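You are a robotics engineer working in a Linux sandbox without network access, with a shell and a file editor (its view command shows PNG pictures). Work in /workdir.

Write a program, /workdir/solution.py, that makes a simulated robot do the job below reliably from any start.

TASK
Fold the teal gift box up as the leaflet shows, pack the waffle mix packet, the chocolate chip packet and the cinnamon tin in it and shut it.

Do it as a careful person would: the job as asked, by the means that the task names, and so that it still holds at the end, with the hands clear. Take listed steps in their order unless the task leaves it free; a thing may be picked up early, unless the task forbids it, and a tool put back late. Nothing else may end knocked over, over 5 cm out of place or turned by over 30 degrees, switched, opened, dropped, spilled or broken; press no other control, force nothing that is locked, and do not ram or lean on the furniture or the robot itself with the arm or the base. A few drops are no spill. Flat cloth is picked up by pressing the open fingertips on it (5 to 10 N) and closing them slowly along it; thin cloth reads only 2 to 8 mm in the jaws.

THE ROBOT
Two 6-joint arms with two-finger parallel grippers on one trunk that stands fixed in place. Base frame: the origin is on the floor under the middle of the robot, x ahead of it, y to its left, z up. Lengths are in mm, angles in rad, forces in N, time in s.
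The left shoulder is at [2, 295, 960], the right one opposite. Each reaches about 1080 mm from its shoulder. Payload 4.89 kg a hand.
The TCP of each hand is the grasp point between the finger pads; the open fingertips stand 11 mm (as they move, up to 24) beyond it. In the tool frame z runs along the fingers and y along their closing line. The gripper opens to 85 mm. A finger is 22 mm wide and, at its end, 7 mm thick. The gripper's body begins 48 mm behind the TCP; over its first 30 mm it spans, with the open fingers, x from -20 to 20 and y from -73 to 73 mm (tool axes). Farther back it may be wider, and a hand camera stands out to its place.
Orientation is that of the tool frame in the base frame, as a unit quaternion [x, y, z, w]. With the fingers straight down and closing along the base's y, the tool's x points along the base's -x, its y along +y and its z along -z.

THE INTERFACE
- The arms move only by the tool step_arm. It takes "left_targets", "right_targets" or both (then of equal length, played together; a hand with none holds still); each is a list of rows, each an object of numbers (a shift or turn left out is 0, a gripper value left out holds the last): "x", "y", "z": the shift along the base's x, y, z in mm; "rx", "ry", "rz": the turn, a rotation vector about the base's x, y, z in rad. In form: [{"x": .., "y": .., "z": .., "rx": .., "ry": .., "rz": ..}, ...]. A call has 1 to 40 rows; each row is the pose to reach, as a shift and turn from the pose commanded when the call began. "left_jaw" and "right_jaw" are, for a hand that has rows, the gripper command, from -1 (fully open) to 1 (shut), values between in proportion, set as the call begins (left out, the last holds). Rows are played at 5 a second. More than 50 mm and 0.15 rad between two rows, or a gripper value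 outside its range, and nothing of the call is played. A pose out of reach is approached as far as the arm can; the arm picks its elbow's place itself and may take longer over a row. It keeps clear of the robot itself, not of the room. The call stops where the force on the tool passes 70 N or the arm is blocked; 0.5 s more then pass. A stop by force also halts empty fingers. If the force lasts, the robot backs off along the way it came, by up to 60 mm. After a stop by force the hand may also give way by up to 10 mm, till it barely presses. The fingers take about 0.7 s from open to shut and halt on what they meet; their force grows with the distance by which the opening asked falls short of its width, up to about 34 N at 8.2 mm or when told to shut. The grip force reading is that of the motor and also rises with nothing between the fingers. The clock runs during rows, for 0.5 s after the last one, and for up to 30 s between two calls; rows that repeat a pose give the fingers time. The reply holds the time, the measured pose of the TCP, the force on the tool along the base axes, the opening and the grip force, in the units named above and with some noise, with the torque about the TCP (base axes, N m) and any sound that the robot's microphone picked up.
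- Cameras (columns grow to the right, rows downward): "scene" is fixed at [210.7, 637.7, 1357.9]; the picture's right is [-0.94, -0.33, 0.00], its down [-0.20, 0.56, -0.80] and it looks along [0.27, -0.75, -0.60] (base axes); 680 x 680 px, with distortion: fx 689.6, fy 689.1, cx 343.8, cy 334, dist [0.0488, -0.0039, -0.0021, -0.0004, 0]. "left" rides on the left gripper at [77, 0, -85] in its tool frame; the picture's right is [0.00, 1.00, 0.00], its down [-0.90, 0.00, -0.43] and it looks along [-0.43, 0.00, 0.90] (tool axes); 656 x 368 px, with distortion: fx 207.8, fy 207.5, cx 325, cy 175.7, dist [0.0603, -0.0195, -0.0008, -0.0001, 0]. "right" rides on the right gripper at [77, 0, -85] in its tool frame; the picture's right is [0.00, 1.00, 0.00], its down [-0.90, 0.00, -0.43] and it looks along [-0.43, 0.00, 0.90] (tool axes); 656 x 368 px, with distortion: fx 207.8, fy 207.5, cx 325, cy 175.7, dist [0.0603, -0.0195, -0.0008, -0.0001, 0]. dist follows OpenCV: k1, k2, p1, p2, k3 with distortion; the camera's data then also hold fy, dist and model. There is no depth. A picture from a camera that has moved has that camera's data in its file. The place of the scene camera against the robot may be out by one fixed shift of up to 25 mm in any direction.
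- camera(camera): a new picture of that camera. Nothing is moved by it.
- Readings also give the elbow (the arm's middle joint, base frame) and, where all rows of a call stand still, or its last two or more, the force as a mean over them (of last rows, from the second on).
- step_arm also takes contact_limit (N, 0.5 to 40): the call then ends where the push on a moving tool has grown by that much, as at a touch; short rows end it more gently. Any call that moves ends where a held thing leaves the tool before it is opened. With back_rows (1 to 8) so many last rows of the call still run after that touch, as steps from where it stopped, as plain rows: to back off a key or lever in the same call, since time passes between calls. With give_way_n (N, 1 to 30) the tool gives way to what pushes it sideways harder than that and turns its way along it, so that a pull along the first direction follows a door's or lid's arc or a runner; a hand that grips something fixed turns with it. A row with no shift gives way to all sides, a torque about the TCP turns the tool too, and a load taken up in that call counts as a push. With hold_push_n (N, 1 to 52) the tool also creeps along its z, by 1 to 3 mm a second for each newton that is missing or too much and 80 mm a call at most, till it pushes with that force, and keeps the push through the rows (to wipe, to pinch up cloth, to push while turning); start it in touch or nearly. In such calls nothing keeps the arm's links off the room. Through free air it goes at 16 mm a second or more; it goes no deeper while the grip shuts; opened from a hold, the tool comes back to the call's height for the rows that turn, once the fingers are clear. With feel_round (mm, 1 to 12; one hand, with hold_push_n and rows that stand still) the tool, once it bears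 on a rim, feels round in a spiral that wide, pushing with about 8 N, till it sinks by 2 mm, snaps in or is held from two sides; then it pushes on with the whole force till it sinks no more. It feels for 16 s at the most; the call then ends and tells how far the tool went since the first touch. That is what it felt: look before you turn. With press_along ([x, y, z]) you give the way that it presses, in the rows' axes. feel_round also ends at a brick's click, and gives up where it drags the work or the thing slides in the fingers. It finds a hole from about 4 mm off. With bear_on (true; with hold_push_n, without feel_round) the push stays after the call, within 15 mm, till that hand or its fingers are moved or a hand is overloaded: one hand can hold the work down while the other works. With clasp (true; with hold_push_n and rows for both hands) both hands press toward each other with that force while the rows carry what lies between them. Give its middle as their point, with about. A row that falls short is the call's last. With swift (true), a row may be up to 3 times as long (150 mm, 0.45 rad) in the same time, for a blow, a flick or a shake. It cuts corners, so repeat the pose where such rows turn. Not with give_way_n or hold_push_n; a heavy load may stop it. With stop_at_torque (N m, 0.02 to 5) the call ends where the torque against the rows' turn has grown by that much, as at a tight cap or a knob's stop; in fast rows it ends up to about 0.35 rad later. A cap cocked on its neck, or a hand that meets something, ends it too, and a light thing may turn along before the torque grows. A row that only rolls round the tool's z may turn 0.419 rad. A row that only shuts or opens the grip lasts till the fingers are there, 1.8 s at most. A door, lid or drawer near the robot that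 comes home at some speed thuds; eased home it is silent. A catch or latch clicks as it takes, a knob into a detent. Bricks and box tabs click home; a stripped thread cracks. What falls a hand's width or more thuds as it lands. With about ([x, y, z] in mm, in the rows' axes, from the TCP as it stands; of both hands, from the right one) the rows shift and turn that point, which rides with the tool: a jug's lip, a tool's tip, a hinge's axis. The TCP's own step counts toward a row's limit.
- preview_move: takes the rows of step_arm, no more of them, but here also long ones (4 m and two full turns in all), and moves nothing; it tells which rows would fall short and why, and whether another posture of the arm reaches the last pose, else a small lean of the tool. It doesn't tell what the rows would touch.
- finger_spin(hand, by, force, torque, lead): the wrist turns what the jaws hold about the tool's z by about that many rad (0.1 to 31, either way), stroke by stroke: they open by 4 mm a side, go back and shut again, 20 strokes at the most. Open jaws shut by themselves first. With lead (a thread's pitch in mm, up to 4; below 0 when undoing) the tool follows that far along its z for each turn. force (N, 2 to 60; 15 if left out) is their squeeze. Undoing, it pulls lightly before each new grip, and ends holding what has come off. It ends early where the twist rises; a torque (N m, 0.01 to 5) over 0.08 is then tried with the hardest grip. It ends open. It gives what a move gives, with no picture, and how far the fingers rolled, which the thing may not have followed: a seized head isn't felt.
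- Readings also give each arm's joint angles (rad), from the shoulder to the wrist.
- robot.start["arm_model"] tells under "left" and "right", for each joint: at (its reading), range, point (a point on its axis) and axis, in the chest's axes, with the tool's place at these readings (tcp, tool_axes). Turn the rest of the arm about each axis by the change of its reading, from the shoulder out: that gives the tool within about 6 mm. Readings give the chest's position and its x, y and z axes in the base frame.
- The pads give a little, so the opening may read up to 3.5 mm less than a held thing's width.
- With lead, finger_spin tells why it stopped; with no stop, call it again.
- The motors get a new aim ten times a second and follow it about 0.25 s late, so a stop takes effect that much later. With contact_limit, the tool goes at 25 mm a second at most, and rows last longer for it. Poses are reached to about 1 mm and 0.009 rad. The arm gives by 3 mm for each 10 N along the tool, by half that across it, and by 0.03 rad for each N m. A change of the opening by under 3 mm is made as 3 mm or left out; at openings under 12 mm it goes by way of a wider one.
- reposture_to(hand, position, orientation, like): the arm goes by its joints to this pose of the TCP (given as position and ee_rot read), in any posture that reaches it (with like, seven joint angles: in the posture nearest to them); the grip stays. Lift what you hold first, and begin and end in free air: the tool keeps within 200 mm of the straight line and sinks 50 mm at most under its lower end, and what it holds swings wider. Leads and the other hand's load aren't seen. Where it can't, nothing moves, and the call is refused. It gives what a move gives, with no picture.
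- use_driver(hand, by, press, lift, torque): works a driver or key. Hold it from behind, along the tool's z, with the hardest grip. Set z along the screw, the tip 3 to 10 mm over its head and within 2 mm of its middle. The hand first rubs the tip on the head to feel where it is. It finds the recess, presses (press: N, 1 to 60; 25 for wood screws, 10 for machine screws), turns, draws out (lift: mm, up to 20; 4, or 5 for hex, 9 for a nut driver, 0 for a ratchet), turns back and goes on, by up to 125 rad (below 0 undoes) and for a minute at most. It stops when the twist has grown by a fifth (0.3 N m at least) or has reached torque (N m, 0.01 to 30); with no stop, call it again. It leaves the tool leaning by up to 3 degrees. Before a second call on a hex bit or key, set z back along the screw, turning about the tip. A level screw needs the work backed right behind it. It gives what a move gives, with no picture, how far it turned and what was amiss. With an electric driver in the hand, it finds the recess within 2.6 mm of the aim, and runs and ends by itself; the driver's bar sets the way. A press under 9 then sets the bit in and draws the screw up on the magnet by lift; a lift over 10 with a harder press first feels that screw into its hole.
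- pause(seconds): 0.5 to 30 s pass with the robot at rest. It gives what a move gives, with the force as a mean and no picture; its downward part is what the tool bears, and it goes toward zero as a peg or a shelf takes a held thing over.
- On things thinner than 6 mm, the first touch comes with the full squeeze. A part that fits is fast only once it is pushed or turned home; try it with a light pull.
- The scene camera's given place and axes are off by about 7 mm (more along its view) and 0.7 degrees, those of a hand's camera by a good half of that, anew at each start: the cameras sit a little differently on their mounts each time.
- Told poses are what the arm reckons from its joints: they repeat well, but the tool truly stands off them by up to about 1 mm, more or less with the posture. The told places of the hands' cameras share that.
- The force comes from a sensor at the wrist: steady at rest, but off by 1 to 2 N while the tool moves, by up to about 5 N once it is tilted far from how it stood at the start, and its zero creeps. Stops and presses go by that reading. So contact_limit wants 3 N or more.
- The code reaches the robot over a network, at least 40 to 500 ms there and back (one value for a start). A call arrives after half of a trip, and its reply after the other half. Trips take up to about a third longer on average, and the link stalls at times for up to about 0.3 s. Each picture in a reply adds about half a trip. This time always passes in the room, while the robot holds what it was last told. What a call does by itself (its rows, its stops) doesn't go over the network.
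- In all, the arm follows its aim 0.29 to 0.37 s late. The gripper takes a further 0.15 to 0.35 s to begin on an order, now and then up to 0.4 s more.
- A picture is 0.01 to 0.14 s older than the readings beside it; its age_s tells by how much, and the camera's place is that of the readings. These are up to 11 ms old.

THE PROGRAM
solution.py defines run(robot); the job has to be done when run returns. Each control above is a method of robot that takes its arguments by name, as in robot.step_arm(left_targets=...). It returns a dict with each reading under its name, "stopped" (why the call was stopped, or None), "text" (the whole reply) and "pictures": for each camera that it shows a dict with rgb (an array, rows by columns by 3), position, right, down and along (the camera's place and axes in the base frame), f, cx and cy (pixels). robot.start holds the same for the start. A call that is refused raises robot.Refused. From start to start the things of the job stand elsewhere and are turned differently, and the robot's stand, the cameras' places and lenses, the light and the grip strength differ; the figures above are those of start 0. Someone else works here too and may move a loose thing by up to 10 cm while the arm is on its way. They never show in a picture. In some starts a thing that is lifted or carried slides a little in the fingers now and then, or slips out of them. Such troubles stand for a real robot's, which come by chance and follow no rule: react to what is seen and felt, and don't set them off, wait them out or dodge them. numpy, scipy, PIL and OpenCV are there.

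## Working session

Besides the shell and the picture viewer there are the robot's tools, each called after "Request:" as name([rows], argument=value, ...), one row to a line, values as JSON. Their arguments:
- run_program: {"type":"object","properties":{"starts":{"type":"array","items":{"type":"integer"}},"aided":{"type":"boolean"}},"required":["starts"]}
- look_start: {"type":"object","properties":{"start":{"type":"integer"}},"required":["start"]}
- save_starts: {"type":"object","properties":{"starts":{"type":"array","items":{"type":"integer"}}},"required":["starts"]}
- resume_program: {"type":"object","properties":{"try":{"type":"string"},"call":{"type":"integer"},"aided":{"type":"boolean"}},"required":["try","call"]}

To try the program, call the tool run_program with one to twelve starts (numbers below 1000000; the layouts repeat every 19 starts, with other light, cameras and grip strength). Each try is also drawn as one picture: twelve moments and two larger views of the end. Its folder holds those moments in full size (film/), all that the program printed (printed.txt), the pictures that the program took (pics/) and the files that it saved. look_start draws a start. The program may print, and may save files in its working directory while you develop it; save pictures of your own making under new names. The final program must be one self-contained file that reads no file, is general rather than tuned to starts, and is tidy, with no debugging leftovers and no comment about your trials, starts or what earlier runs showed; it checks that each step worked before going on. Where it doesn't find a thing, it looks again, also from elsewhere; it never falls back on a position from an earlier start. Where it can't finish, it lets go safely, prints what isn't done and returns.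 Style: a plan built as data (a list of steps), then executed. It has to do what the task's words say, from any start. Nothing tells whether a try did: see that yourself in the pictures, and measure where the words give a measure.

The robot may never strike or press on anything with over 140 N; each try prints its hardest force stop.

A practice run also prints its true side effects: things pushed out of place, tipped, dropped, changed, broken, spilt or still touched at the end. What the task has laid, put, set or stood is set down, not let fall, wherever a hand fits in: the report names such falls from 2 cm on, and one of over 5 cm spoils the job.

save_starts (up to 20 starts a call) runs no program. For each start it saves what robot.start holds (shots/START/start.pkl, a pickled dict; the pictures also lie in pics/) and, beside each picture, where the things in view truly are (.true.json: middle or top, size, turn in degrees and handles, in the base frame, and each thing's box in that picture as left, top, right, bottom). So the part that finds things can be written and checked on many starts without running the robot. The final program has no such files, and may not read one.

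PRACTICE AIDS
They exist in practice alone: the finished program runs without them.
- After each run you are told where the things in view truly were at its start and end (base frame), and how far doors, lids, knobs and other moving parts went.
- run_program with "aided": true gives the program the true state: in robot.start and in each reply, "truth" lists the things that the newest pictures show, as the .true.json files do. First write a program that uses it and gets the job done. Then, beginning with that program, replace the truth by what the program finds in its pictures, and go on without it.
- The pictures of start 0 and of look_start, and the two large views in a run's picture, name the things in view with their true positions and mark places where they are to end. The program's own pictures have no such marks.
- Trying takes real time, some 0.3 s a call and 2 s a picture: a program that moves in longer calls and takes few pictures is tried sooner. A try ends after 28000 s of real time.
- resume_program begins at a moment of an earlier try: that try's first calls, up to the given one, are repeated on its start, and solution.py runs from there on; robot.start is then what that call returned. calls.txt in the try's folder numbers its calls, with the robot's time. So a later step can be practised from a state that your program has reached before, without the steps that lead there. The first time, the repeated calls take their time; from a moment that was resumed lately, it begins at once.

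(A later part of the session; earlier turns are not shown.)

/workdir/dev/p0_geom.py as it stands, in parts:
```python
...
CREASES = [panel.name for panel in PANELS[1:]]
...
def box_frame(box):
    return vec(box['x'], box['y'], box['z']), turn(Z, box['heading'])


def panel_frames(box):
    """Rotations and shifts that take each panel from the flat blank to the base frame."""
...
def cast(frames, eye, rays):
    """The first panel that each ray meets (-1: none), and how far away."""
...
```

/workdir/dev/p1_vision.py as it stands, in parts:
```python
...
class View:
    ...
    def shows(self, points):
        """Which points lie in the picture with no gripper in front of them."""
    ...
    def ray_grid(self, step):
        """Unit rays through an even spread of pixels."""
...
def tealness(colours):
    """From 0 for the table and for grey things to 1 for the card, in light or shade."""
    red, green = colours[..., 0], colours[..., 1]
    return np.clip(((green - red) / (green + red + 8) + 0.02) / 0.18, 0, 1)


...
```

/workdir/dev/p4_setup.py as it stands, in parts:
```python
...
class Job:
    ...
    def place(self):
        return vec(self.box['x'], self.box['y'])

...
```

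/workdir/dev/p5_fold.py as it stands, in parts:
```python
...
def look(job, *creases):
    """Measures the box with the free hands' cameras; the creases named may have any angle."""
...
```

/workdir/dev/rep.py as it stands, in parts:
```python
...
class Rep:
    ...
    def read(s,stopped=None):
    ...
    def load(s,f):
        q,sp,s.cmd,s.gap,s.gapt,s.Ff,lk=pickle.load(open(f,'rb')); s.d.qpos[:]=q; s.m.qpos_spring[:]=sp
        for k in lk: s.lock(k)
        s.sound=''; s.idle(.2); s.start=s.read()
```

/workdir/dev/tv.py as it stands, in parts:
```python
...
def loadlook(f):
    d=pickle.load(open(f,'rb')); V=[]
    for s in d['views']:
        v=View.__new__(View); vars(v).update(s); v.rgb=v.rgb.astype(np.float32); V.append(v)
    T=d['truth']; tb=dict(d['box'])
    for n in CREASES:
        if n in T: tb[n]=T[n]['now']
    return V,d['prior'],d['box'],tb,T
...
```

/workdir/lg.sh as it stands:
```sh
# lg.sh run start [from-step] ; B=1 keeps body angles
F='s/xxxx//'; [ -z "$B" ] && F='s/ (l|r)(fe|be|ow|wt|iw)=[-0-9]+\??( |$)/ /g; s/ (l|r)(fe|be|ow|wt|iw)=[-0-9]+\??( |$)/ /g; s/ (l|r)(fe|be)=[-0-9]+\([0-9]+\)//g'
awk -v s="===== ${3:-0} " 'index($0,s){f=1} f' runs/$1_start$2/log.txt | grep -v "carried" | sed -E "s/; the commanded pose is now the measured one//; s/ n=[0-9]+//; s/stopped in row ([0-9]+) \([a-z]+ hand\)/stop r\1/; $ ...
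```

```bash
cd /workdir
sh lg.sh 047 42 10 | head -70
```

```text
[214] ===== 10 fold and lock the right wall t 442 real 876
[231] ears pressed [ 0.3 88.8 43.4]
[249] # right heard: click, click [27.5 88.9 13.9] F [ 0.4 -0.4 22.9]
[249] home 2 [27.5 88.9 13.9] [ 0.4 -0.4 22.9]
[257] LOOK left right [484.4 -1.6 -0.4] err [ 0.4 1.4 -0.4] 0.96 fw=87? bw=86? lid=-3 
[257] ===== 11 fold and lock the left wall t 516 real 1037
[259] LOOK left right [484.4 -1.7 -0.4] err [ 0.4 1.3 -0.4] 0.94 fw=87? bw=87? lid=-4 
[261] pinched side wall 6.3 34.1 [0.4 0.3 0.2]
[273] # left stop r6: the held thing left the tool [17.8 86.2 24.2] F [-3.7 -0.9 -0.3]
[274] # left stop r4: the held thing left the tool [26.9 87.4 27.3] F [-3.7 -1.2 -0.8]
[277] # left heard: click, click [28.1 88.7 14.5] F [-2.7 0.9 8.9]
[277] home 2 [28.1 88.7 14.5] [-2.7 0.9 8.9]
[282] LOOK left [491. 0.6 -2.9] err [0. 0.6 0.1] 0.96 fw=89 bw=89 lid=-4 lwt=90 liw=90(93) rwt=89(87) riw=91(94)
[282] ===== 12 pack the waffle mix packet t 567 real 1152
[291] saw waff [624. 284.] 0 score 0.75 err [-4. -1.] 0 tilt 0
[295] gripped waffle mix packet left 0 43.5 8.4
[299] LOOK right [490.5 2.2 -2.7] err [-0.5 1.2 0.3] 0.88 fw=89 bw=90 lid=-5? liw=90(93) rwt=89? 
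[303] down [ 0.3 24.9 8.9] [-1.3 -0.5 -0.2] True
[312] saw waff [498.9 55.1] 170 score 0.50 err [-0.1 1.1] -2 tilt 0
[312] packed waffle mix packet [ 5.9 53.3] 0.5
[312] ===== 13 pack the chocolate chip packet t 626 real 1228
[318] saw choc [ 737. -219.5] 0 score 0.76 err [-2. 0.5] 0 tilt 0
[322] gripped chocolate chip packet right 0 36.0 19.1
[326] LOOK left [491.2 -0.2 -2.9] err [ 0.2 -1.2 0.1] 0.96 fw=89 bw=90 lid=-5 lwt=90? row=87(90) rwt=89(86) riw=90(94)
[330] down [ 0.2 28.7 8.6] [1.7 0.9 0.4] True
[339] saw choc [489.4 -57.1] 176 score 0.49 err [-0.6 -0.1] 0 tilt 0
[339] packed chocolate chip packet [ 1.1 -56.9] 0.5
[339] ===== 14 pack the cinnamon tin t 678 real 1291
[345] saw cinn [ 615.5 -212. ] 0 score 0.80 err [-0.5 1. ] 63 tilt 0
[349] gripped cinnamon tin right -30 40.5 19.0
[353] LOOK left [491.3 -0.1 -2.9] err [ 0.3 -1.1 0.1] 0.97 fw=89 bw=90 lid=-6(-3) lwt=90? row=86(90) rwt=89(86) riw=90(94)
[357] down [0.1 4.6 9. ] [0.5 0.7 0.1] True
[362] saw cinn [492.1 -2.1] 0 score 1.12 err [0.1 2.9] -84 tilt 0
[362] packed cinnamon tin [ 0.9 -2. ] 1.1
[362] ===== 15 fold the left wing t 721 real 1343
[365] LOOK left right [490.9 1.5 -3. ] err [-0.1 0.5 0. ] 0.92 fw=89? bw=90? lid=-5 lwt=90 liw=90(93) row=86(90) rwt=89(86) riw=90(94)
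[370] pinched lid 2.1 28.1 [0.2 0.5 0.7]
[377] LOOK left [493.5 0.8 -3.4] err [ 0.5 -1.2 -0.4] 0.99 fw=90? bw=90 lwt=90 llw=87(82) row=85(90) rwt=89(86) riw=90(94)
[377] ===== 16 fold the right wing t 753 real 1430
[383] LOOK left right [493.4 2.8 -3.2] err [ 0.4 1.8 -0.2] 0.92 fw=90? bw=91? lwt=90 liw=90(93) llw=86(82) row=85(90) rwt=89(86) riw=90(94)
[388] pinched lid 2.1 27.6 [-0.7 -0.2 0.2]
[395] LOOK right [493.7 4.1 -3.3] err [-0.3 2.1 -0.3] 0.98 fw=89? bw=89 liw=90(93) llw=86(82) rwt=89(86) rlw=88(85)
[395] ===== 17 fold the tuck flap t 790 real 1518
[401] pinched lid 2.1 27.8 [-0.4 -0.2 -0.2]
[408] LOOK left [496.1 0.4 -4.3] err [ 0.1 -0.6 -0.3] 0.98 fw=90 bw=89 lid=-2 tf=54 lwt=89? llw=86(82) row=86(90) rwt=88(86) riw=90(94) rlw=88(85)
[408] ===== 18 shut the lid t 815 real 1599
[410] # left stop r14: the held thing left the tool [11.1 31.2 96.4] F [4.3 1.6 1.5]
[416] peek (54, 109, 32) [-98.1 1.6 36.3] lid=10 llw=81 [0. 0. 0.2]
[419] peek (70, 109, 32) [-116.1 -6.4 32.3] lid=14 llw=81 [-0.6 0.3 0.2]
[422] peek (76, 105, 24) [-117.1 -6.4 33.3] lid=13 llw=81 [-1. 0.1 0.2]
[425] peek (83, 98, 12) [-119.1 -8.4 33.3] lid=10 llw=81 [-0.4 0.2 0.2]
[428] peek slid [-147.1 -14.4 47.3] lid=8 llw=81 [-0.3 -0.1 -0.3]
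[429] pressed [-32.6 29.2 49.5] [-0.5 0.2 0.6]
[432] LOOK left [496.5 0.2 -4.4] err [149.5 15.2 -48.4] 0.07 fw=90 bw=87(91) lid=80(5) tf=-10(55) lwt=89(97) liw=90(83) llw=86(81) row=86(90) rwt=88(86) rlw=88(85)
[434] LOOK left [346.3 -15.2 43.7] err [-0.7 -0.2 -0.3] 0.96 fw=90 bw=87(91) lid=11(5) tf=52(55) lwt=89(97) liw=90(83) llw=85(81) row=87(90) rwt=88(86) rlw=88(85)
[434] TROUBLE the check afterwards failed require:22
[440] LOOK left right [346.1 -14.5 44.4] err [-0.9 0.5 0.4] 0.95 fw=89 bw=91 lid=6 tf=55 lwt=88(97) liw=90(83) llw=86(81) rwt=88 riw=90(94) rlw=88(85)
[440] ===== 18 shut the lid t 865 real 1724
[445] # left stop r13: the held thing left the tool [13.2 29.9 99.9] F [3.6 1.1 0.7]
[451] peek (54, 109, 32) [-80.1 -77.5 13.6] lid=1 llw=118 [-0.8 -0. -0.2]
[454] peek (70, 109, 32) [-80.1 -76.5 13.6] lid=1 llw=118 [-0.8 0.1 0.6]
[457] peek (76, 105, 24) [-80.1 -77.5 12.6] lid=1 llw=118 [-1.6 0.6 0.7]
[460] peek (83, 98, 12) [-80.1 -76.5 12.6] lid=1 llw=118 [-0.9 0.1 0. ]
[461] # left heard: thud [-64.4 30.1 61.4] F [-0.5 0.3 -0.6]
[463] peek slid [-186.1 -167.5 -69.4] [-0.5 0.3 -0.6]
[464] pressed [-34.5 29.9 47.1] [-0.9 0.5 -0.4]
[467] LOOK left [346.1 -14.5 44.4] err [188.1 167.5 69.4] tilt 111 0.00 fw=89? bw=91? lid=89? tf=90? lwt=88? llw=86? rwt=88? rlw=88?
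[469] LOOK left [ 496.1 -164.5 45.6] err [338.1 17.5 70.6] tilt 111 0.00 fw=89? bw=91? lid=89? tf=90? lwt=88? llw=86? rwt=88? rlw=88?
[472] LOOK left [ 496.1 -164.5 46.9] err [338.1 17.5 71.9] tilt 111 0.00 fw=89? bw=91? lid=89? tf=90? lwt=88? llw=86? rwt=88? rlw=88?
[472] TROUBLE the box does not look as it should shut_lid:1848 > look:1315
```

```bash
cd /workdir && sh lg.sh 047 44 2 | head -60; echo; sh lg.sh 047 41 0 | head -30
```

```text
[57] ===== 2 lay the flat box ready t 148 real 248
[61] LOOK blank [ 395.4 -177. -0.1] err [ 0.4 -1. -0.1] 1.00
[61] saw choc [ 552. -376.] 0 score -1.00 err [-3. 0.] 0 tilt 0
[61] saw waff [0. 0.] 0 score -1.00 err [-632. -190.] 89 tilt 0
[61] saw cinn [ 691.5 -293.5] 0 score 0.01 err [-7.5 78.5] -18 tilt 0
[72] LOOK blank [395. -24.6 0.8] err [ 1. -0.6 -0.2] 1.00
[72] saw choc [ 512. -273.] 88 score 0.01 err [-43. 103.] 88 tilt 0
[72] saw waff [559. 82.5] 17 score 0.05 err [ -73. -107.5] -74 tilt 0
[72] saw cinn [0. 0.] 0 score -1.00 err [-699. 372.] -18 tilt 0
[72] ===== 3 raise the front wall t 186 real 322
[76] LOOK left right [395. -23.8 0.7] err [ 1. 0.2 -0.3] 1.00
[90] edge 3.7 [-111. 29.9 0.9] [0.6 0. 0. ] [-3.2 1.1 5.8]
[91] lift 11.1 5.6 [ 0.1 0.4 -0.6]
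[99] LOOK left right [395.4 -23.5 0.7] err [ 0.4 0.5 -0.3] 1.00
[113] edge 6.0 [-109.6 30. 1. ] [0.2 0. 0. ] [-3.1 0.5 5.3]
[114] lift 11.0 5.9 [ 0. 0.4 -0.5]
[122] LOOK left right [395.8 -23.1 0.8] err [ 0.8 0.9 -0.2] 1.00
[136] edge 5.5 [-110.5 29.5 1.2] [-0.1 0. 0. ] [-3. 0.3 4.3]
[137] lift 11.2 6.3 [ 0.1 0.3 -0.7]
[145] LOOK left right [396.1 -22.8 0.8] err [ 1.1 0.2 -0.2] 1.00
[159] edge 4.8 [-110.5 30.2 1.1] [ 0.4 -0. 0. ] [-2.7 0.8 4.4]
[160] lift 11.2 5.9 [ 0.2 0.1 -0.4]
[161] TROUBLE its edge did not come up raise_front_wall:1445
[164] ===== 3 raise the front wall t 364 real 651
[168] LOOK left right [396.5 -22.6 0.9] err [ 0.5 0.4 -0.1] 1.00
[182] edge 5.5 [-110.4 29.5 0.8] [0.7 0. 0. ] [-3.2 0.9 5.2]
[183] lift 11.2 5.8 [ 0.4 0.1 -0.6]
[191] LOOK left right [396.8 -22.5 0.9] err [ 0.8 0.5 -0.1] 1.00
[205] edge 6.0 [-109.4 29.4 1.1] [ 0.4 -0. -0. ] [-3. -0.3 5. ]
[206] lift 11.4 6.2 [ 0.4 0.5 -1.1]
[214] LOOK left right [396.9 -22.2 1. ] err [-0.1 -0.2 -0. ] 1.00
[228] edge 4.8 [-111. 29.1 1. ] [ 0.3 0. -0. ] [-2.7 0.5 3.8]
[229] lift 11.5 5.9 [ 0. 0.2 -0.9]
[237] LOOK left right [397.4 -22. 1. ] err [ 0.4 -0. 0. ] 1.00
[251] edge 5.4 [-110.5 29.4 1. ] [ 0. 0. -0.] [-2.9 0.1 3.6]
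[252] lift 11.3 6.0 [-0.2 0.2 -1.1]
[253] TROUBLE its edge did not come up raise_front_wall:1445

[0] ===== 0 find the box and the items t 0 real 0
[27] saw choc [ 475.5 -152. ] 124 score 0.50 err [0.5 0. ] 0 tilt 0
[27] saw waff [587. 343.] 166 score 0.53 err [-1. 0.] 0 tilt 0
[27] saw cinn [ 584.5 -186. ] 0 score 0.79 err [-0.5 0. ] -72 tilt 0
[27] LOOK survey [399.6 125.6 -37.8] err [ 0.6 -0.4 0.2] 0.00
[27] z 740.2 table 200.0 -216.0 412.0 [395. 20.] [365. 20.] [480. 0.] [-4.4 0.7 -2.9 0.1 -0.1 0.1] [ 2.2 -3.1 0.1 -0. -0.2 0. ]
[27] ===== 1 clear the work space t 70 real 149
[31] saw choc [ 477.5 -155.5] 124 score 0.32 err [ 2.5 -3.5] 0 tilt 0
[34] saw choc [ 475.5 -152.5] 124 score 0.40 err [ 0.5 -0.5] 0 tilt 0
[39] gripped chocolate chip packet right -124 35.9 19.8
[42] down [-177.5 -118.4 6.9] [ 1.9 -0.5 -0.5] True
[44] # right right hand out of reach, approached as far as the arm can: row 2 (row 2: the arm would meet the other arm; short by 32.0 mm and 0.0 rad) [-185.7 -111.9 40.4] F [ 1. -0.7 -1.8]
[44] TROUBLE the right hand could not reach its aim clear_space:1192 > move:864 > play:857
[45] # right right hand out of reach, approached as far as the arm can: row 1 (row 1: the arm would meet the other arm; short by 25.0 mm and 0.0 rad) [-185.6 -112.1 40.3] F [ 1.2 -0.9 -1.6]
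[45] TROUBLE the right hand could not reach its aim let_go:1905 > move:864 > play:857
```

```bash
cd /workdir && for s in 35 38 39 21 42 43; do echo "--- $s"; grep -h -E "edge|lift " runs/047_start$s/log.txt | sed -E 's/  +/ /g' | cut -c1-100; done; for s in 35 38 39 21 43; do echo "--- $s"; W=170 sh lg.sh 047 $s 15 | grep -v -E "pinched|=====" | sed -E 's/ (l|r)(ow|wt|iw)=[-0-9]+(\([0-9]+\)|\?)//g; s/LOOK.*\] //'; done
```

```text
--- 35
[88] edge 3.3 [-112.3 29.8 -0.2] [ 0.2 -0. 0. ] [-5. -0.6 3.9]
[89] lift 11.3 3.1 [-2.8 -0.5 -0.4]
[90] lift 23.3 5.5 [-0.3 -0.4 0.2]
[111] edge 2.9 [-112.4 30.3 0.1] [-0.1 -0. 0. ] [-0.6 -0.1 0.7]
[112] lift 14.1 1.4 [-4.9 -0.5 -0.2]
[113] lift 26.1 3.0 [-3.6 -0.1 -0.4]
[114] lift 38.1 2.7 [-4. -0.1 0.4]
[115] lift 50.1 1.0 [-4.5 -0.5 2.8]
--- 38
[89] edge 3.7 [-112.3 30.1 -0.3] [ 0.1 -0. 0. ] [-4.9 0.2 3.6]
[90] lift 11.3 1.6 [-4.6 1.1 -1. ]
[91] lift 23.3 -0.4 [-6.8 0.9 0.3]
[92] lift 35.3 1.5 [-5. 0.1 0.6]
[93] lift 47.3 1.3 [-4.5 1.7 2.2]
--- 39
[117] edge 4.5 [-112.1 30.7 -0.1] [-1.2 -0. 0. ] [-2.6 -0.2 0.6]
[118] lift 11.2 1.3 [-6.1 0.9 -0.4]
[119] lift 23.2 1.3 [-6.1 1.9 0.6]
[120] lift 35.2 1.5 [-5.7 -0.2 1.4]
[121] lift 47.2 2.2 [-4.7 1.5 1.9]
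--- 21
[90] edge 3.5 [-112.3 30.3 -0. ] [0.3 0. 0. ] [-2.2 -1.2 0.1]
[91] lift 11.0 2.8 [-3.1 -0.4 -1. ]
[92] lift 23.0 -0.1 [-6.5 -0.8 -0.4]
[93] lift 35.0 2.6 [-3.9 1.2 0. ]
[94] lift 47.0 1.2 [-5.3 1.6 1.4]
--- 42
[118] edge 2.1 [-112.5 30.2 -0.5] [-0. -0. 0.] [-6.4 0.5 3.9]
[119] lift 11.4 1.7 [-4.6 0.9 -1. ]
[120] lift 23.4 1.9 [-4.8 -0.1 -0.7]
[121] lift 35.4 0.4 [-6. 0.7 1.3]
[122] lift 47.4 2.1 [-4.2 1. 1.4]
--- 43
[75] edge 4.1 [-112. 30.2 -0.3] [ 0.5 -0. 0. ] [-5.7 -0.5 0.8]
[76] lift 11.0 2.0 [-3.8 0.6 -1.1]
[77] lift 23.0 0.3 [-5.7 0.3 0. ]
[78] lift 35.0 1.8 [-4.1 1.1 0.7]
[79] lift 47.0 1.7 [-4. 0.9 1.7]
--- 35
[361] 0.90 fw=89? bw=90? lid=-5 rfe=86?
[373] 0.98 fw=90? bw=90 lwt=90 llw=87(84)
[379] 0.91 fw=89? bw=91? llw=87(84)
[391] 0.97 fw=89? bw=89 llw=87(84) rwt=88 rlw=87(81)
[404] 0.98 fw=90 bw=89 lid=-2 tf=53 llw=87(84) rlw=87(81)
[411] peek (54, 109, 32) [0.3 1.5 0.8] lid=52 tf=108 [-2.7 1. 2.5]
[414] peek (70, 109, 32) [0.3 1.5 0.8] lid=67 tf=110 [-1.7 0.4 1.9]
[417] peek (76, 105, 24) [0.3 1.5 0.8] lid=71 tf=108 [-1.9 -0.1 3.6]
[420] peek (83, 98, 12) [0.3 1.5 0.8] lid=77 tf=107 [-0.4 0.3 3.3]
[421] # left stop r3: the held thing left the tool [-42.4 30.7 61. ] F [0. 0. 0.6]
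[424] peek slid [0.3 1.5 0.8] lid=82 tf=96 [-0.5 0.2 -0.3]
[425] pressed [-32. 29.4 56.3] [-1.6 1.1 2.8]
[428] 0.98 fw=90 bw=91 lid=90 tf=90 lwt=89 llw=87 rlw=87
[429] # right stop r3: the held thing left the tool [-13. 94.5 130. ] F [-0.6 -1.3 0.9]
[433] 0.98 fw=90 bw=91 lid=90 tf=90 lwt=89 llw=87 rwt=88 rlw=87
--- 38
[340] 0.91 fw=89? bw=90? lid=-4 rfe=85?
[352] 0.98 fw=90? bw=90 lwt=89 llw=88(84)
[358] 0.92 fw=90? bw=90? llw=88(84)
[370] 0.98 fw=89? bw=89 llw=88(84) rlw=88(84)
[383] 0.98 fw=90 bw=89 lid=-2 tf=54 llw=88(84) rlw=88(83)
[390] peek (54, 109, 32) [-0.3 2.5 0.6] lid=52 tf=108 [-3. -0.5 2.6]
[393] peek (70, 109, 32) [-0.3 2.5 0.6] lid=67 tf=109 [-2.9 0.9 2.1]
[396] peek (76, 105, 24) [-0.3 2.5 0.6] lid=72 tf=107 [-2.8 1.1 5. ]
[399] peek (83, 98, 12) [-0.3 2.5 0.6] lid=79 tf=102 [-2.6 -0.2 5.7]
[400] # left stop r4: the held thing left the tool [-45.4 29.8 61.9] F [ 0.3 -0.9 0.9]
[403] peek slid [-0.3 2.5 0.6] lid=82 tf=97 [ 1.7 -0.1 3. ]
[404] pressed [-32.1 29.8 56.3] [-0.1 -0.8 4.2]
[407] 0.99 fw=90 bw=91 lid=89 tf=90 lwt=89 llw=88 rlw=88
[408] # right stop r3: the held thing left the tool [-13.3 92.1 129.1] F [-0.2 0.9 -0.4]
[412] 0.99 fw=89 bw=91 lid=89 tf=90 lwt=89 llw=88 rwt=88 rlw=88
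--- 39
[382] 0.97 fw=89? bw=91? lid=-6(-2) rfe=86? 
[394] 0.97 fw=89? bw=90 lwt=88 llw=87(84) 
[400] 0.97 fw=89? bw=91? llw=87(84) 
[412] 0.98 fw=89? bw=89 llw=87(84) rwt=88 rlw=88(84)
[425] 0.99 fw=89 bw=89 lid=-2 tf=53 llw=87(84) riw=91 rlw=88(84)
[432] peek (54, 109, 32) [-0.2 1.9 1. ] lid=51 tf=108 [-2. 0.6 1.7]
[435] peek (70, 109, 32) [-0.2 1.9 1. ] lid=66 tf=111 [-0.8 0.1 1. ]
[438] peek (76, 105, 24) [-0.2 1.9 1. ] lid=69 tf=108 [1.2 0.7 3. ]
[441] peek (83, 98, 12) [-0.2 1.9 1. ] lid=76 tf=105 [-0.5 0.5 4.5]
[442] # left stop r3: the held thing left the tool [-43.3 29.8 63. ] F [2. 0.7 1.7]
[445] peek slid [-2.2 2.9 2. ] lid=81 tf=98 [ 2.6 -0.1 2.5]
[446] pressed [-32. 30.5 67.8] [-0.3 0.4 -1.2]
[449] 0.99 fw=89 bw=91 lid=88 tf=74(93) lwt=88 llw=87 rlw=88
[451] # right stop r3: the held thing left the tool [-12. 94.9 129.1] F [ 0.4 -1. 0. ]
[455] 0.99 fw=89 bw=91 lid=86 tf=74(93) lwt=88 llw=87 rwt=87 rlw=88
--- 21
[376] 0.92 fw=89? bw=91? lid=-6(-3) lwt=88
[388] 0.97 fw=90? bw=91 lwt=88 llw=88(85)
[394] 0.92 fw=89? bw=91? llw=88(85)
[406] 0.98 fw=89? bw=89 llw=88(85) rwt=88 rlw=16(82)
[406] TROUBLE the check afterwards failed require:22
[412] 0.95 fw=89? bw=90? lwt=86 llw=86 rwt=86 rlw=84
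[414] 0.94 fw=89? bw=90? lwt=86 llw=86 rwt=86 rlw=84
[426] 0.99 fw=89? bw=89 llw=86 rwt=86 rlw=16(87)
[426] TROUBLE the check afterwards failed require:22
--- 43
[325] 0.88 fw=90? bw=91? lid=-5(-2) lwt=90
[337] 0.96 fw=89? bw=90 lwt=90 llw=87(82)
[343] 0.88 fw=90? bw=90? lwt=90 llw=86(82)
[355] 0.98 fw=90? bw=89 llw=86(82) rwt=88 rlw=88(83)
[368] 0.98 fw=89 bw=90 lid=-2 tf=52 llw=86(82) rlw=88(83)
[370] # left stop r14: the held thing left the tool [ 8.3 30.9 93.3] F [2.2 2.7 1.7]
[376] peek (54, 109, 32) [-101.9 -5.8 37.9] lid=8 llw=81 rlw=83 [-0.4 1.1 -0.1]
[379] peek (70, 109, 32) [-119.9 -14.8 31.9] lid=13 llw=81 rlw=83 [-0.2 -0.1 0.5]
[382] peek (76, 105, 24) [-119.9 -14.8 31.9] lid=13 llw=81 rlw=83 [-0.6 0.1 0.3]
[385] peek (83, 98, 12) [-120.9 -15.8 31.9] lid=10 llw=81 rlw=83 [-0.2 -0. -0.6]
[388] peek slid [-147.9 -21.8 45.9] lid=8 llw=81 rlw=83 [ 0.2 0.2 -0.3]
[389] pressed [-33. 29.3 48.8] [-0.1 0.1 0.7]
[392] 0.07 fw=89 bw=88(91) lid=80(4) tf=-10(52) llw=86(81) rlw=88(83)
[394] 0.91 fw=89 bw=88(91) lid=9(4) tf=50 llw=86(81) rlw=88(83)
[394] TROUBLE the check afterwards failed require:22
[400] 0.97 fw=90 bw=91 lid=5 tf=53 llw=86(81) rwt=87 rlw=88(83)
[405] # left stop r13: the held thing left the tool [ 12.8 29.7 100.7] F [0.8 4. 2.5]
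[411] peek (54, 109, 32) [-66.1 -87.2 34.6] llw=100 rlw=83 [-0.6 0.3 -0.3]
[414] peek (70, 109, 32) [-67.1 -90.2 32.6] llw=102 rlw=83 [ 0.1 -0.6 0. ]
[417] peek (76, 105, 24) [-67.1 -91.2 31.6] llw=103 rlw=83 [-0.3 -0.4 0.2]
[420] peek (83, 98, 12) [-67.1 -91.2 31.6] llw=103 rlw=83 [-0.2 0.6 0.2]
[423] peek slid [ -79.1 -109.2 15.6] llw=117 rlw=83 [ 0.1 0.3 -0.4]
[424] pressed [-34.4 29.3 47.2] [0.1 0.4 0.4]
[427] tilt 31 0.15 fw=90 bw=93 lid=90(1) tf=-5(52) llw=86(120) rwt=87 rlw=88(83)
[429] tilt 31 0.23 fw=85(90) bw=83(91) lid=43(1) tf=90(52) llw=86? rwt=87 rlw=88(83)
[432] tilt 32 0.21 fw=86(90) bw=87(91) lid=50(1) tf=54 llw=86(120) rwt=87 rlw=88(83)
[432] TROUBLE the box does not look as it should shut_lid:1848 > look:1315
```

```bash
cd /workdir && W=150 sh lg.sh 047 39 12 | head -42 | sed -E 's/ (l|r)(ow|wt|iw)=[-0-9]+(\([0-9]+\)|\?)//g'; for s in 35 38 21 43; do grep -h -E "packed|down" runs/047_start$s/log.txt | sed -E 's/  +/ /g'; done; W=150 sh lg.sh 047 21 13 | head -16 | sed -E 's/ (l|r)(ow|wt|iw)=[-0-9]+(\([0-9]+\)|\?)//g'
```

```text
[280] ===== 12 pack the waffle mix packet t 614 real 1225
[289] saw waff [696.5 187. ] 88 score 0.75 err [0.5 3. ] 0 tilt 0
[292] TROUBLE a finger met the waffle mix packet pack:1705 > pick:1143 > require:22
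[298] LOOK left right [483.8 -14.8 -2.5] err [-0.2 -1.8 -0.5] 0.94 fw=89? bw=91? lid=-6(-2) rfe=87? riw=91
[298] ===== 12 pack the waffle mix packet t 648 real 1270
[303] saw waff [636. 206.] 89 score 0.67 err [2. 3.] 0 tilt 0
[308] saw waff [634. 206.] 89 score 0.73 err [0. 3.] 0 tilt 0
[312] gripped waffle mix packet left -91 43.9 8.7
[316] LOOK right [483.4 -15. -2.3] err [-0.6 -2. -0.3] 0.97 fw=89? bw=91? lid=-6? rbe=87? 
[320] down [ 0.9 24.9 8.8] [ 1.6 -0.2 0.4] True
[329] saw waff [488. 37.5] -4 score 0.46 err [-1. 0.5] -2 tilt 0
[329] packed waffle mix packet [ 2.4 52.6] 0.5
[329] ===== 13 pack the chocolate chip packet t 717 real 1353
[335] saw choc [ 731.5 -277. ] 0 score 0.74 err [-2.5 -1. ] 0 tilt 0
[339] gripped chocolate chip packet right 0 36.0 17.9
[343] LOOK left [484.2 -14.7 -2.4] err [-0.8 -1.7 -0.4] 0.95 fw=89 bw=91 lid=-5(-2) riw=91
[347] down [ 0.2 27.5 9.1] [ 0.1 -0.7 0.3] True
[356] saw choc [489. -72.2] 14 score 0.43 err [-1. -1.2] 0 tilt 0
[356] packed chocolate chip packet [ 7.1 -57.2] 0.4
[356] ===== 14 pack the cinnamon tin t 773 real 1422
[362] saw cinn [ 658. -321.5] 0 score 0.86 err [-2. -0.5] -1 tilt 0
[366] gripped cinnamon tin right -30 40.1 17.6
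[370] LOOK left [484.1 -15.2 -2.5] err [-0.9 -1.2 -0.5] 0.97 fw=89 bw=91 lid=-6(-2) 
[374] down [0.6 4.1 9.5] [ 0.6 -0.8 0.4] True
[379] saw cinn [485.9 -18.2] 0 score 0.99 err [-0.1 0.8] 32 tilt 0
[379] packed cinnamon tin [ 2. -2.9] 1.0
[379] ===== 15 fold the left wing t 820 real 1478
[382] LOOK left right [483.7 -15.2 -2.5] err [-0.3 -1.2 -0.5] 0.97 fw=89? bw=91? lid=-6(-2) rfe=86? 
[387] pinched lid 2.0 16.4 [-0.7 -0.1 1.3]
[394] LOOK left [484.1 -15.2 -3.1] err [-0.9 -2.2 -0.1] 0.97 fw=89? bw=90 lwt=88 llw=87(84) 
[394] ===== 16 fold the right wing t 855 real 1569
[400] LOOK left right [484.2 -14.6 -3.1] err [-0.8 -1.6 -0.1] 0.97 fw=89? bw=91? llw=87(84) 
[405] pinched lid 2.0 16.6 [ 0.2 -0.7 -0.7]
[412] LOOK right [483.7 -14. -3. ] err [-1.3 -1. 0. ] 0.98 fw=89? bw=89 llw=87(84) rwt=88 rlw=88(84)
[412] ===== 17 fold the tuck flap t 896 real 1660
[418] pinched lid 2.0 16.5 [-0.1 0.9 -1.1]
[425] LOOK left [486.2 -14.9 -4. ] err [-0.8 -1.9 -0. ] 0.99 fw=89 bw=89 lid=-2 tf=53 llw=87(84) riw=91 rlw=88(84)
[425] ===== 18 shut the lid t 922 real 1740
[432] peek (54, 109, 32) [-0.2 1.9 1. ] lid=51 tf=108 [-2. 0.6 1.7]
[435] peek (70, 109, 32) [-0.2 1.9 1. ] lid=66 tf=111 [-0.8 0.1 1. ]
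[438] peek (76, 105, 24) [-0.2 1.9 1. ] lid=69 tf=108 [1.2 0.7 3. ]
[441] peek (83, 98, 12) [-0.2 1.9 1. ] lid=76 tf=105 [-0.5 0.5 4.5]
[40] down [ 237.3 -265.3 7. ] [-0.6 0.1 0.9] True
[299] down [ 0.8 24.9 9.9] [-0.8 -0.2 0.3] True
[308] packed waffle mix packet [ 2.9 52.6] 0.5
[326] down [-0.4 28.3 9. ] [ 1.1 -0.9 0. ] True
[335] packed chocolate chip packet [ 3.6 -56.4] 0.5
[353] down [-0.5 3.8 9.4] [ 1.1 -0.4 0.9] True
[358] packed cinnamon tin [ 0.4 -1.5] 1.1
[38] down [285.4 297.4 6.9] [-0.8 0.5 0.1] True
[54] down [156.5 178.5 6.4] [0.3 0.6 1.1] True
[278] down [ 1.1 24.9 9. ] [-0. 0.4 -0.6] True
[287] packed waffle mix packet [-0.5 52. ] 0.5
[305] down [-0.4 28.1 9.3] [ 0.3 -0.1 1.7] True
[314] packed chocolate chip packet [ 4.6 -58.4] 0.5
[332] down [-0.3 4.2 9.4] [ 0.5 -0.3 2. ] True
[337] packed cinnamon tin [-0. -3.5] 1.1
[39] down [223.4 223.4 7.4] [-0.5 -0.9 1.3] True
[55] down [166.9 221.8 6.9] [-0.3 0.2 0. ] True
[294] down [ 0.7 25.3 8.7] [-0.8 -0.6 1.8] True
[303] packed waffle mix packet [ 2. 52.] 0.5
[341] down [ 0.2 27.9 9.2] [-0.2 -0.1 1.1] True
[350] packed chocolate chip packet [ 6.5 -56.4] 0.5
[368] down [-0.3 3.5 9.2] [ 0.4 -0.1 1. ] True
[373] packed cinnamon tin [ 0.5 -1.5] 1.2
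[40] down [234.1 208.8 7.2] [-1.1 -0.9 0.6] True
[263] down [-0.4 24.9 9.5] [-0.2 -0.6 0.4] True
[272] packed waffle mix packet [ 0.4 53.5] 0.5
[290] down [ 0.6 27.9 9.4] [-0.6 -1.7 0.4] True
[299] packed chocolate chip packet [ 7. -56.3] 0.3
[317] down [0.3 3.3 9.2] [-0.5 -1.7 0.3] True
[322] packed cinnamon tin [ 0.4 -2.5] 0.9
[303] ===== 13 pack the chocolate chip packet t 650 real 1323
[309] saw choc [ 581. -234.] 89 score 0.48 err [ 2. -4.] 0 tilt 0
[313] gripped chocolate chip packet right -89 36.0 19.7
[315] # right stop r12: the held thing left the tool [ 2.2 210.3 39.9] F [1.1 0.7 1. ]
[315] TROUBLE the right hand lost what it held pack:1709 > carry:1154 > move:870 > require:22
[322] LOOK left right [491.5 5.8 -0.4] err [ 1.5 -0.2 0.6] 0.90 fw=89? bw=91? lid=-6(-3) lwt=88
[322] ===== 13 pack the chocolate chip packet t 683 real 1366
[325] saw choc [ 550.4 -220.4] 45 score 0.56 err [ 1.4 -0.4] 0 tilt 0
[329] saw choc [ 548.4 -222.4] 44 score 0.52 err [-0.6 -2.4] 0 tilt 0
[333] gripped chocolate chip packet right -45 36.0 19.2
[337] LOOK left [490.2 5.1 -0.6] err [ 0.2 -0.9 0.4] 0.98 fw=89 bw=91 lid=-6(-3) row=88
[341] down [ 0.2 27.9 9.2] [-0.2 -0.1 1.1] True
[350] saw choc [496.1 -51.4] 6 score 0.51 err [ 2.1 -0.4] 2 tilt 0
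[350] packed chocolate chip packet [ 6.5 -56.4] 0.5
[350] ===== 14 pack the cinnamon tin t 746 real 1440
[356] saw cinn [ 705. -275.] 0 score 0.85 err [1. 0.] -66 tilt 0
```

```bash
cd /workdir && cat > tmp/rests.py <<'E'
import pickle,glob,re,sys,numpy as np
for d in sys.argv[1:]:
    fs=sorted(glob.glob(d+'/look*.pkl'),key=lambda f:int(re.findall(r'look(\d+)',f)[0]))
    first={}
    for f in fs:
        L=pickle.load(open(f,'rb'))
        for k,t in L['truth'].items():
            if 'now' in t and k not in first and t['now']>45 and ('ear' in k or 'wing' in k or k in('front wall','back wall','tuck flap')): first[k]=(t['now'],L['box'][k])
    print(d[-8:],' '.join(f"{''.join(w[0] for w in k.split())}={a:.0f}/{b:.0f}" for k,(a,b) in first.items()))
E
python3 tmp/rests.py runs/047_start{35,38,39,21,42,43} runs/043_start37 runs/045_start37; B=1 W=220 sh lg.sh 047 21 7 | head -24
```

```text
_start35 fw=75/74 bw=70/70 lbe=83/85 lfe=84/87 rbe=85/86 rfe=85/87 llw=84/87 rlw=81/87 tf=54/53
_start38 fw=76/76 bw=70/70 lbe=85/86 lfe=86/87 rbe=85/87 rfe=85/86 llw=84/88 rlw=84/88 tf=54/54
_start39 fw=76/77 bw=74/73 lbe=84/87 lfe=86/88 rbe=86/87 rfe=85/87 llw=84/87 rlw=84/88 tf=54/53
_start21 fw=77/77 bw=71/70 lbe=86/87 lfe=85/87 rbe=86/45 rfe=86/87 llw=85/88 rlw=82/16
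_start42 fw=76/76 bw=72/72 lbe=84/86 lfe=84/86 rbe=86/87 rfe=86/87 llw=82/87 rlw=85/88 tf=55/54
_start43 fw=75/75 bw=72/72 lbe=84/86 lfe=85/87 rbe=86/87 rfe=85/86 llw=82/87 rlw=83/88 tf=52/52
_start37 fw=76/75 bw=74/74 lbe=83/85 lfe=86/88 rbe=86/87 rfe=84/85
_start37 fw=89/89 bw=89/91 lbe=90/84 llw=85/93 rlw=86/92 tf=54/54
[157] ===== 7 fold the left front ear in t 357 real 715
[164] LOOK left [478.4 4.7 -0. ] err [-0.6 -0.3 -0. ] 0.95 fw=84 bw=67 lfe=87 lbe=87 rfe=-4
[164] ===== 8 fold the right back ear in t 373 real 761
[169] LOOK left right [479. 4.2 -0. ] err [ 0. -0.8 -0. ] 0.95 fw=78? bw=66? lid=3 lfe=86 lbe=87 rfe=-5
[172] pinched front wall 2.0 33.9 [-0.4 -0.1 0.3]
[179] LOOK right [481.4 3.8 0. ] err [ 1.4 -1.2 0. ] 0.97 fw=83 bw=66 lfe=86 lbe=86 rfe=-6 rbe=45(86)
[179] TROUBLE the check afterwards failed require:22
[185] LOOK left right [480.4 4.4 0.1] err [ 0.4 -0.6 0.1] 0.94 fw=78? bw=66? lfe=85 lbe=86 rfe=-6 rbe=45(86)
[185] ===== 8 fold the right back ear in t 411 real 843
[187] LOOK left right [480.5 4.5 0. ] err [ 0.5 -0.5 0. ] 0.94 fw=77? bw=66? lfe=85 lbe=86 rfe=-6 rbe=45(86)
[190] pinched front wall 2.0 34.5 [ 0.3 -0.3 0.5]
[197] LOOK right [483.2 5. 0.3] err [ 2.2 -1. 0.3] 0.98 fw=84 bw=64 lfe=85 lbe=86 rfe=-6 rbe=91
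[197] ===== 9 fold the right front ear in t 442 real 902
[204] LOOK right [485.9 5.2 0.2] err [ 1.9 -0.8 0.2] 0.99 fw=84 bw=64 lfe=85 lbe=86 rfe=87 rbe=91
[204] ===== 10 fold and lock the right wall t 459 real 946
[221] ears pressed [-0.4 88.8 43.3]
[242] # right heard: click, click [27.9 88.2 14.9] F [ 1.3 -0.7 15.5]
[242] home 2 [27.9 88.2 14.9] [ 1.3 -0.7 15.5]
[249] LOOK left right [487.2 5.1 0.7] err [ 1.2 -0.9 -0.3] 0.96 fw=88? bw=87? lid=-5 lfe=85 lbe=85 rfe=87 rbe=91 row=88 rwt=89 riw=90
[249] ===== 11 fold and lock the left wall t 538 real 1123
[251] LOOK left right [487.3 5.1 0.7] err [ 1.3 -0.9 -0.3] 0.97 fw=88? bw=88? lid=-6 lfe=85 lbe=85 rfe=87 rbe=91 row=88 rwt=89 riw=90
[253] pinched side wall 6.4 41.1 [-0. 0.8 0.5]
[265] # left stop r7: the held thing left the tool [23.5 87. 26. ] F [-2.3 -1. 2.9]
[268] # left heard: click, click [27.9 88.9 23.9] F [-2.7 -0.4 3. ]
```

```bash
cd /workdir && python3 tmp/ov.py runs/047_start21/look179.pkl runs/047_start21/look406.pkl; cat tmp/ov.py dev/tv.py | head -80
```

```text
import sys; exec(open('dev/tv.py').read())
ims=[]
for f in sys.argv[1:]:
    V,prior,box,tb,T=loadlook(f)
    for v in V:
        im=np.ascontiguousarray(crop(overlay(v,box),v,box)); cv2.putText(im,f.split('/')[-1],(5,15),0,.5,(0,255,255)); ims.append(im)
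if len(ims)%2: ims.append(ims[0]*0)
cv2.imwrite('tmp/m.png',np.vstack([np.hstack(ims[i:i+2]) for i in range(0,len(ims),2)]))
"""offline helpers"""
import pickle,sys,json,glob,time
exec(''.join(open(f'dev/{n}.py').read() for n in('p0_geom','p1_vision','p2_scene') if glob.glob(f'dev/{n}.py')))
STS=(19,20,22,25,28,29,31,32,33,35,36,37)
CAM=np.array([[0,1,0],[-.9,0,-.43],[-.43,0,.9]]); CAM=unit(CAM)
def ownballs(p,gap=85):
    Aa=np.array([p[k] for k in('right','down','along')]); R=Aa.T@CAM; t=np.array(p['position'])-R@vec(77,0,-85)
    b=gripper_balls(gap); return np.column_stack([b[:,:3]@R.T+t,b[:,3]])
def load38(st):
    d=pickle.load(open(f'runs/038_start{st}/data.pkl','rb')); M={'L':np.zeros(6),'R':np.zeros(6)}
    V={n:View(p,M['L' if n[0]=='L' or n=='waf' else 'R'],ownballs(p)) for n,p in d['pics'].items() if n!='S'}
    return V,M,d['truth']
def truebox(T):
    b=T['teal gift box']; P=np.array([T[n]['pivot'] for n in('tuck flap','front wall') if n in T])
    return flat_box(b['centre'][0],b['centre'][1],740.,b['yaw']+90)
def overlay(view,box,s=2,reach=3):
    im=cv2.resize(view.rgb[...,::-1],None,fx=s,fy=s,interpolation=cv2.INTER_CUBIC).clip(0,255).astype(np.uint8)
    g=view.place()[0]+300*view.ray_grid(8)
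    for q in view.pixels(g[~view.shows(g)]): cv2.circle(im,tuple(int(c) for c in (q+.5)*s),1,(255,0,255),-1)
    R,t=panel_frames(box); P=np.einsum('nij,nj->ni',R[EDGE_OWNER],EDGE_PLACE)+t[EDGE_OWNER]
    for q in view.pixels(P): cv2.circle(im,tuple(int(c) for c in (q+.5)*s),0,(255,255,255),-1)
    ch,pl,w,planes,_=find_edges(view,box,reach); eye,ax=view.place()
    P=np.einsum('nij,nj->ni',R[EDGE_OWNER[ch]],pl)+t[EDGE_OWNER[ch]]; m=np.einsum('ni,ni->n',(P-eye)@ax.T,planes)
    for q,k,e in zip(view.pixels(P),w,m): cv2.circle(im,tuple(int(c) for c in (q+.5)*s),1,(0,0,255) if abs(e)>1.2 else (0,255,0) if k==1 else (0,255,255),-1)
    return im
def drawtable(t,b,seen,moved,need):
    g=t.grid; im=np.zeros(t.top.shape+(3,),np.uint8); im[t.top]=(60,60,60); im[t.clear]=(120,170,200); im[need&t.clear]=(90,120,140); im[t.large]=(230,230,230)
    im=np.ascontiguousarray(cv2.resize(im,None,fx=1.4,fy=1.4,interpolation=0))
    def pl(o,c): cv2.polylines(im,[np.round((np.asarray(o)-g.low)[:,::-1]/g.step*1.4).astype(np.int32)],True,c)
    for o in blank_outlines(vec(b['x'],b['y']),b['heading']): pl(o,(120,120,0))
    s=t.stations()
    for o in blank_outlines(s[0],0): pl(o,(0,110,0))
    pl(placed(rectangle(-56,56,-91,91),s[2],0),(255,0,0))
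    for it,q in seen.items(): pl(footprint(it,*q[:2]),(0,0,255))
    for it,q in moved.items(): pl(footprint(it,*q[:2]),(255,0,255))
    return np.ascontiguousarray(im[::-1,::-1])
def loadlook(f):
    d=pickle.load(open(f,'rb')); V=[]
    for s in d['views']:
        v=View.__new__(View); vars(v).update(s); v.rgb=v.rgb.astype(np.float32); V.append(v)
    T=d['truth']; tb=dict(d['box'])
    for n in CREASES:
        if n in T: tb[n]=T[n]['now']
    return V,d['prior'],d['box'],tb,T
def crop(im,view,box,s=2,w=640,h=420):
    c=view.pixels(box_frame(box)[0][None]+vec(30,0,50))[0]*s; x=int(np.clip(c[0]-w/2,0,im.shape[1]-w)); y=int(np.clip(c[1]-h/2,0,im.shape[0]-h)); return im[y:y+h,x:x+w]
```

View /workdir/tmp/m.png

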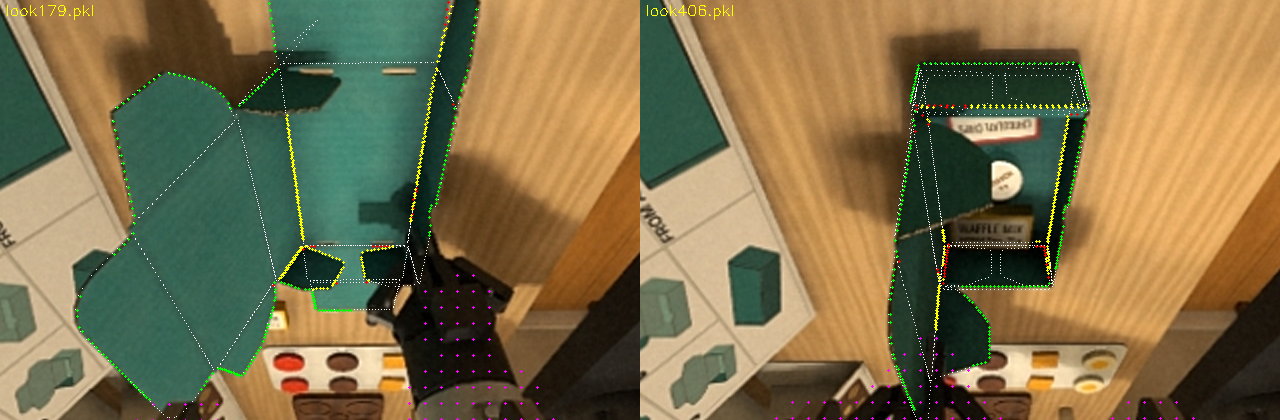

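```bash
cd /workdir && cat > tmp/shade.py <<'E'
import sys,re; exec(open('dev/tv.py').read())
class S2:
    def __init__(self, views, box, step=4):
        self.parts = []
        middle = box_frame(box)[0] + 60 * Z
        for view in views:
            eye, rays = view.place()[0], view.ray_grid(step)
            rays = rays[np.linalg.norm(np.cross(rays, middle - eye), axis=1) < 300]
            rays = rays[view.shows(eye + 300 * rays)]
            if len(rays):
                colours = view.colours(eye + 300 * rays[:, None])[:, 0]
                self.parts.append((eye, rays, tealness(colours), np.log(colours[:,1]+12)))
    def score(self, box):
        frames, total = panel_frames(box), 0
        for eye, rays, teal, shade in self.parts:
            owners = cast(frames, eye, rays)[0]
            for k in np.unique(owners[owners>=0]):
                own = owners == k
                t, s = teal[own], shade[own]
                usual = np.median(s[t >= np.median(t)])
                total += (t * (1 - 0.7*np.minimum(np.abs(s - usual) / 0.4, 1)) - (k > 0) * (1 - t)).sum()
        return total
for d in sys.argv[1:]:
    fs=sorted(glob.glob(d+'/look*.pkl'),key=lambda f:int(re.findall(r'look(\d+)',f)[0])); seen=set(); out=[]
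    for f in fs:
        V,prior,box,tb,T=loadlook(f)
        for k in CREASES:
            if k not in seen and k in T and T[k]['now']>45 and ('ear' in k or 'wing' in k or k=='tuck flap'):
                seen.add(k); s=S2(V,prior); A=np.arange(-10,136,5); b={**box,k:prior[k]}
                sc=np.array([s.score({**b,k:a}) for a in A]); best=A[sc.argmax()]
                out.append(f"{''.join(w[0] for w in k.split())} {T[k]['now']:.0f}:{best} +{sc.max()-sc[A<60].max():.0f}" if best>=60 else f"{k} WRONG {best} by {sc.max()-sc[A>=60].max():.0f}")
    print(d[-8:],' | '.join(out))
E
time python3 tmp/shade.py runs/047_start{35,38,39,21,42,43}
```

```text
_start35 lbe 83:85 +18 | lfe 84:85 +20 | rbe 85:85 +23 | rfe 85:85 +17 | llw 84:80 +27 | rlw 81:80 +23 | tuck flap WRONG 55 by 8
_start38 lbe 85:85 +20 | lfe 86:85 +19 | rbe 85:85 +21 | rfe 85:85 +17 | llw 84:75 +12 | rlw 84:80 +22 | tuck flap WRONG 55 by 10
_start39 lbe 84:85 +25 | lfe 86:85 +19 | rbe 86:85 +22 | rfe 85:85 +17 | llw 84:80 +29 | rlw 84:80 +31 | tuck flap WRONG 55 by 7
_start21 lbe 86:85 +22 | lfe 85:85 +17 | rbe 86:85 +22 | rfe 86:85 +18 | llw 85:80 +34 | rlw 82:80 +28
_start42 lbe 84:85 +22 | lfe 84:85 +19 | rbe 86:85 +24 | rfe 86:85 +18 | llw 82:80 +21 | rlw 85:80 +14 | tuck flap WRONG 55 by 7
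_start43 lbe 84:85 +22 | lfe 85:85 +19 | rbe 86:90 +18 | rfe 85:80 +20 | llw 82:80 +29 | rlw 83:75 +8 | tuck flap WRONG 50 by 16
real	0m15.297s
user	0m15.632s
sys	0m3.546s
```

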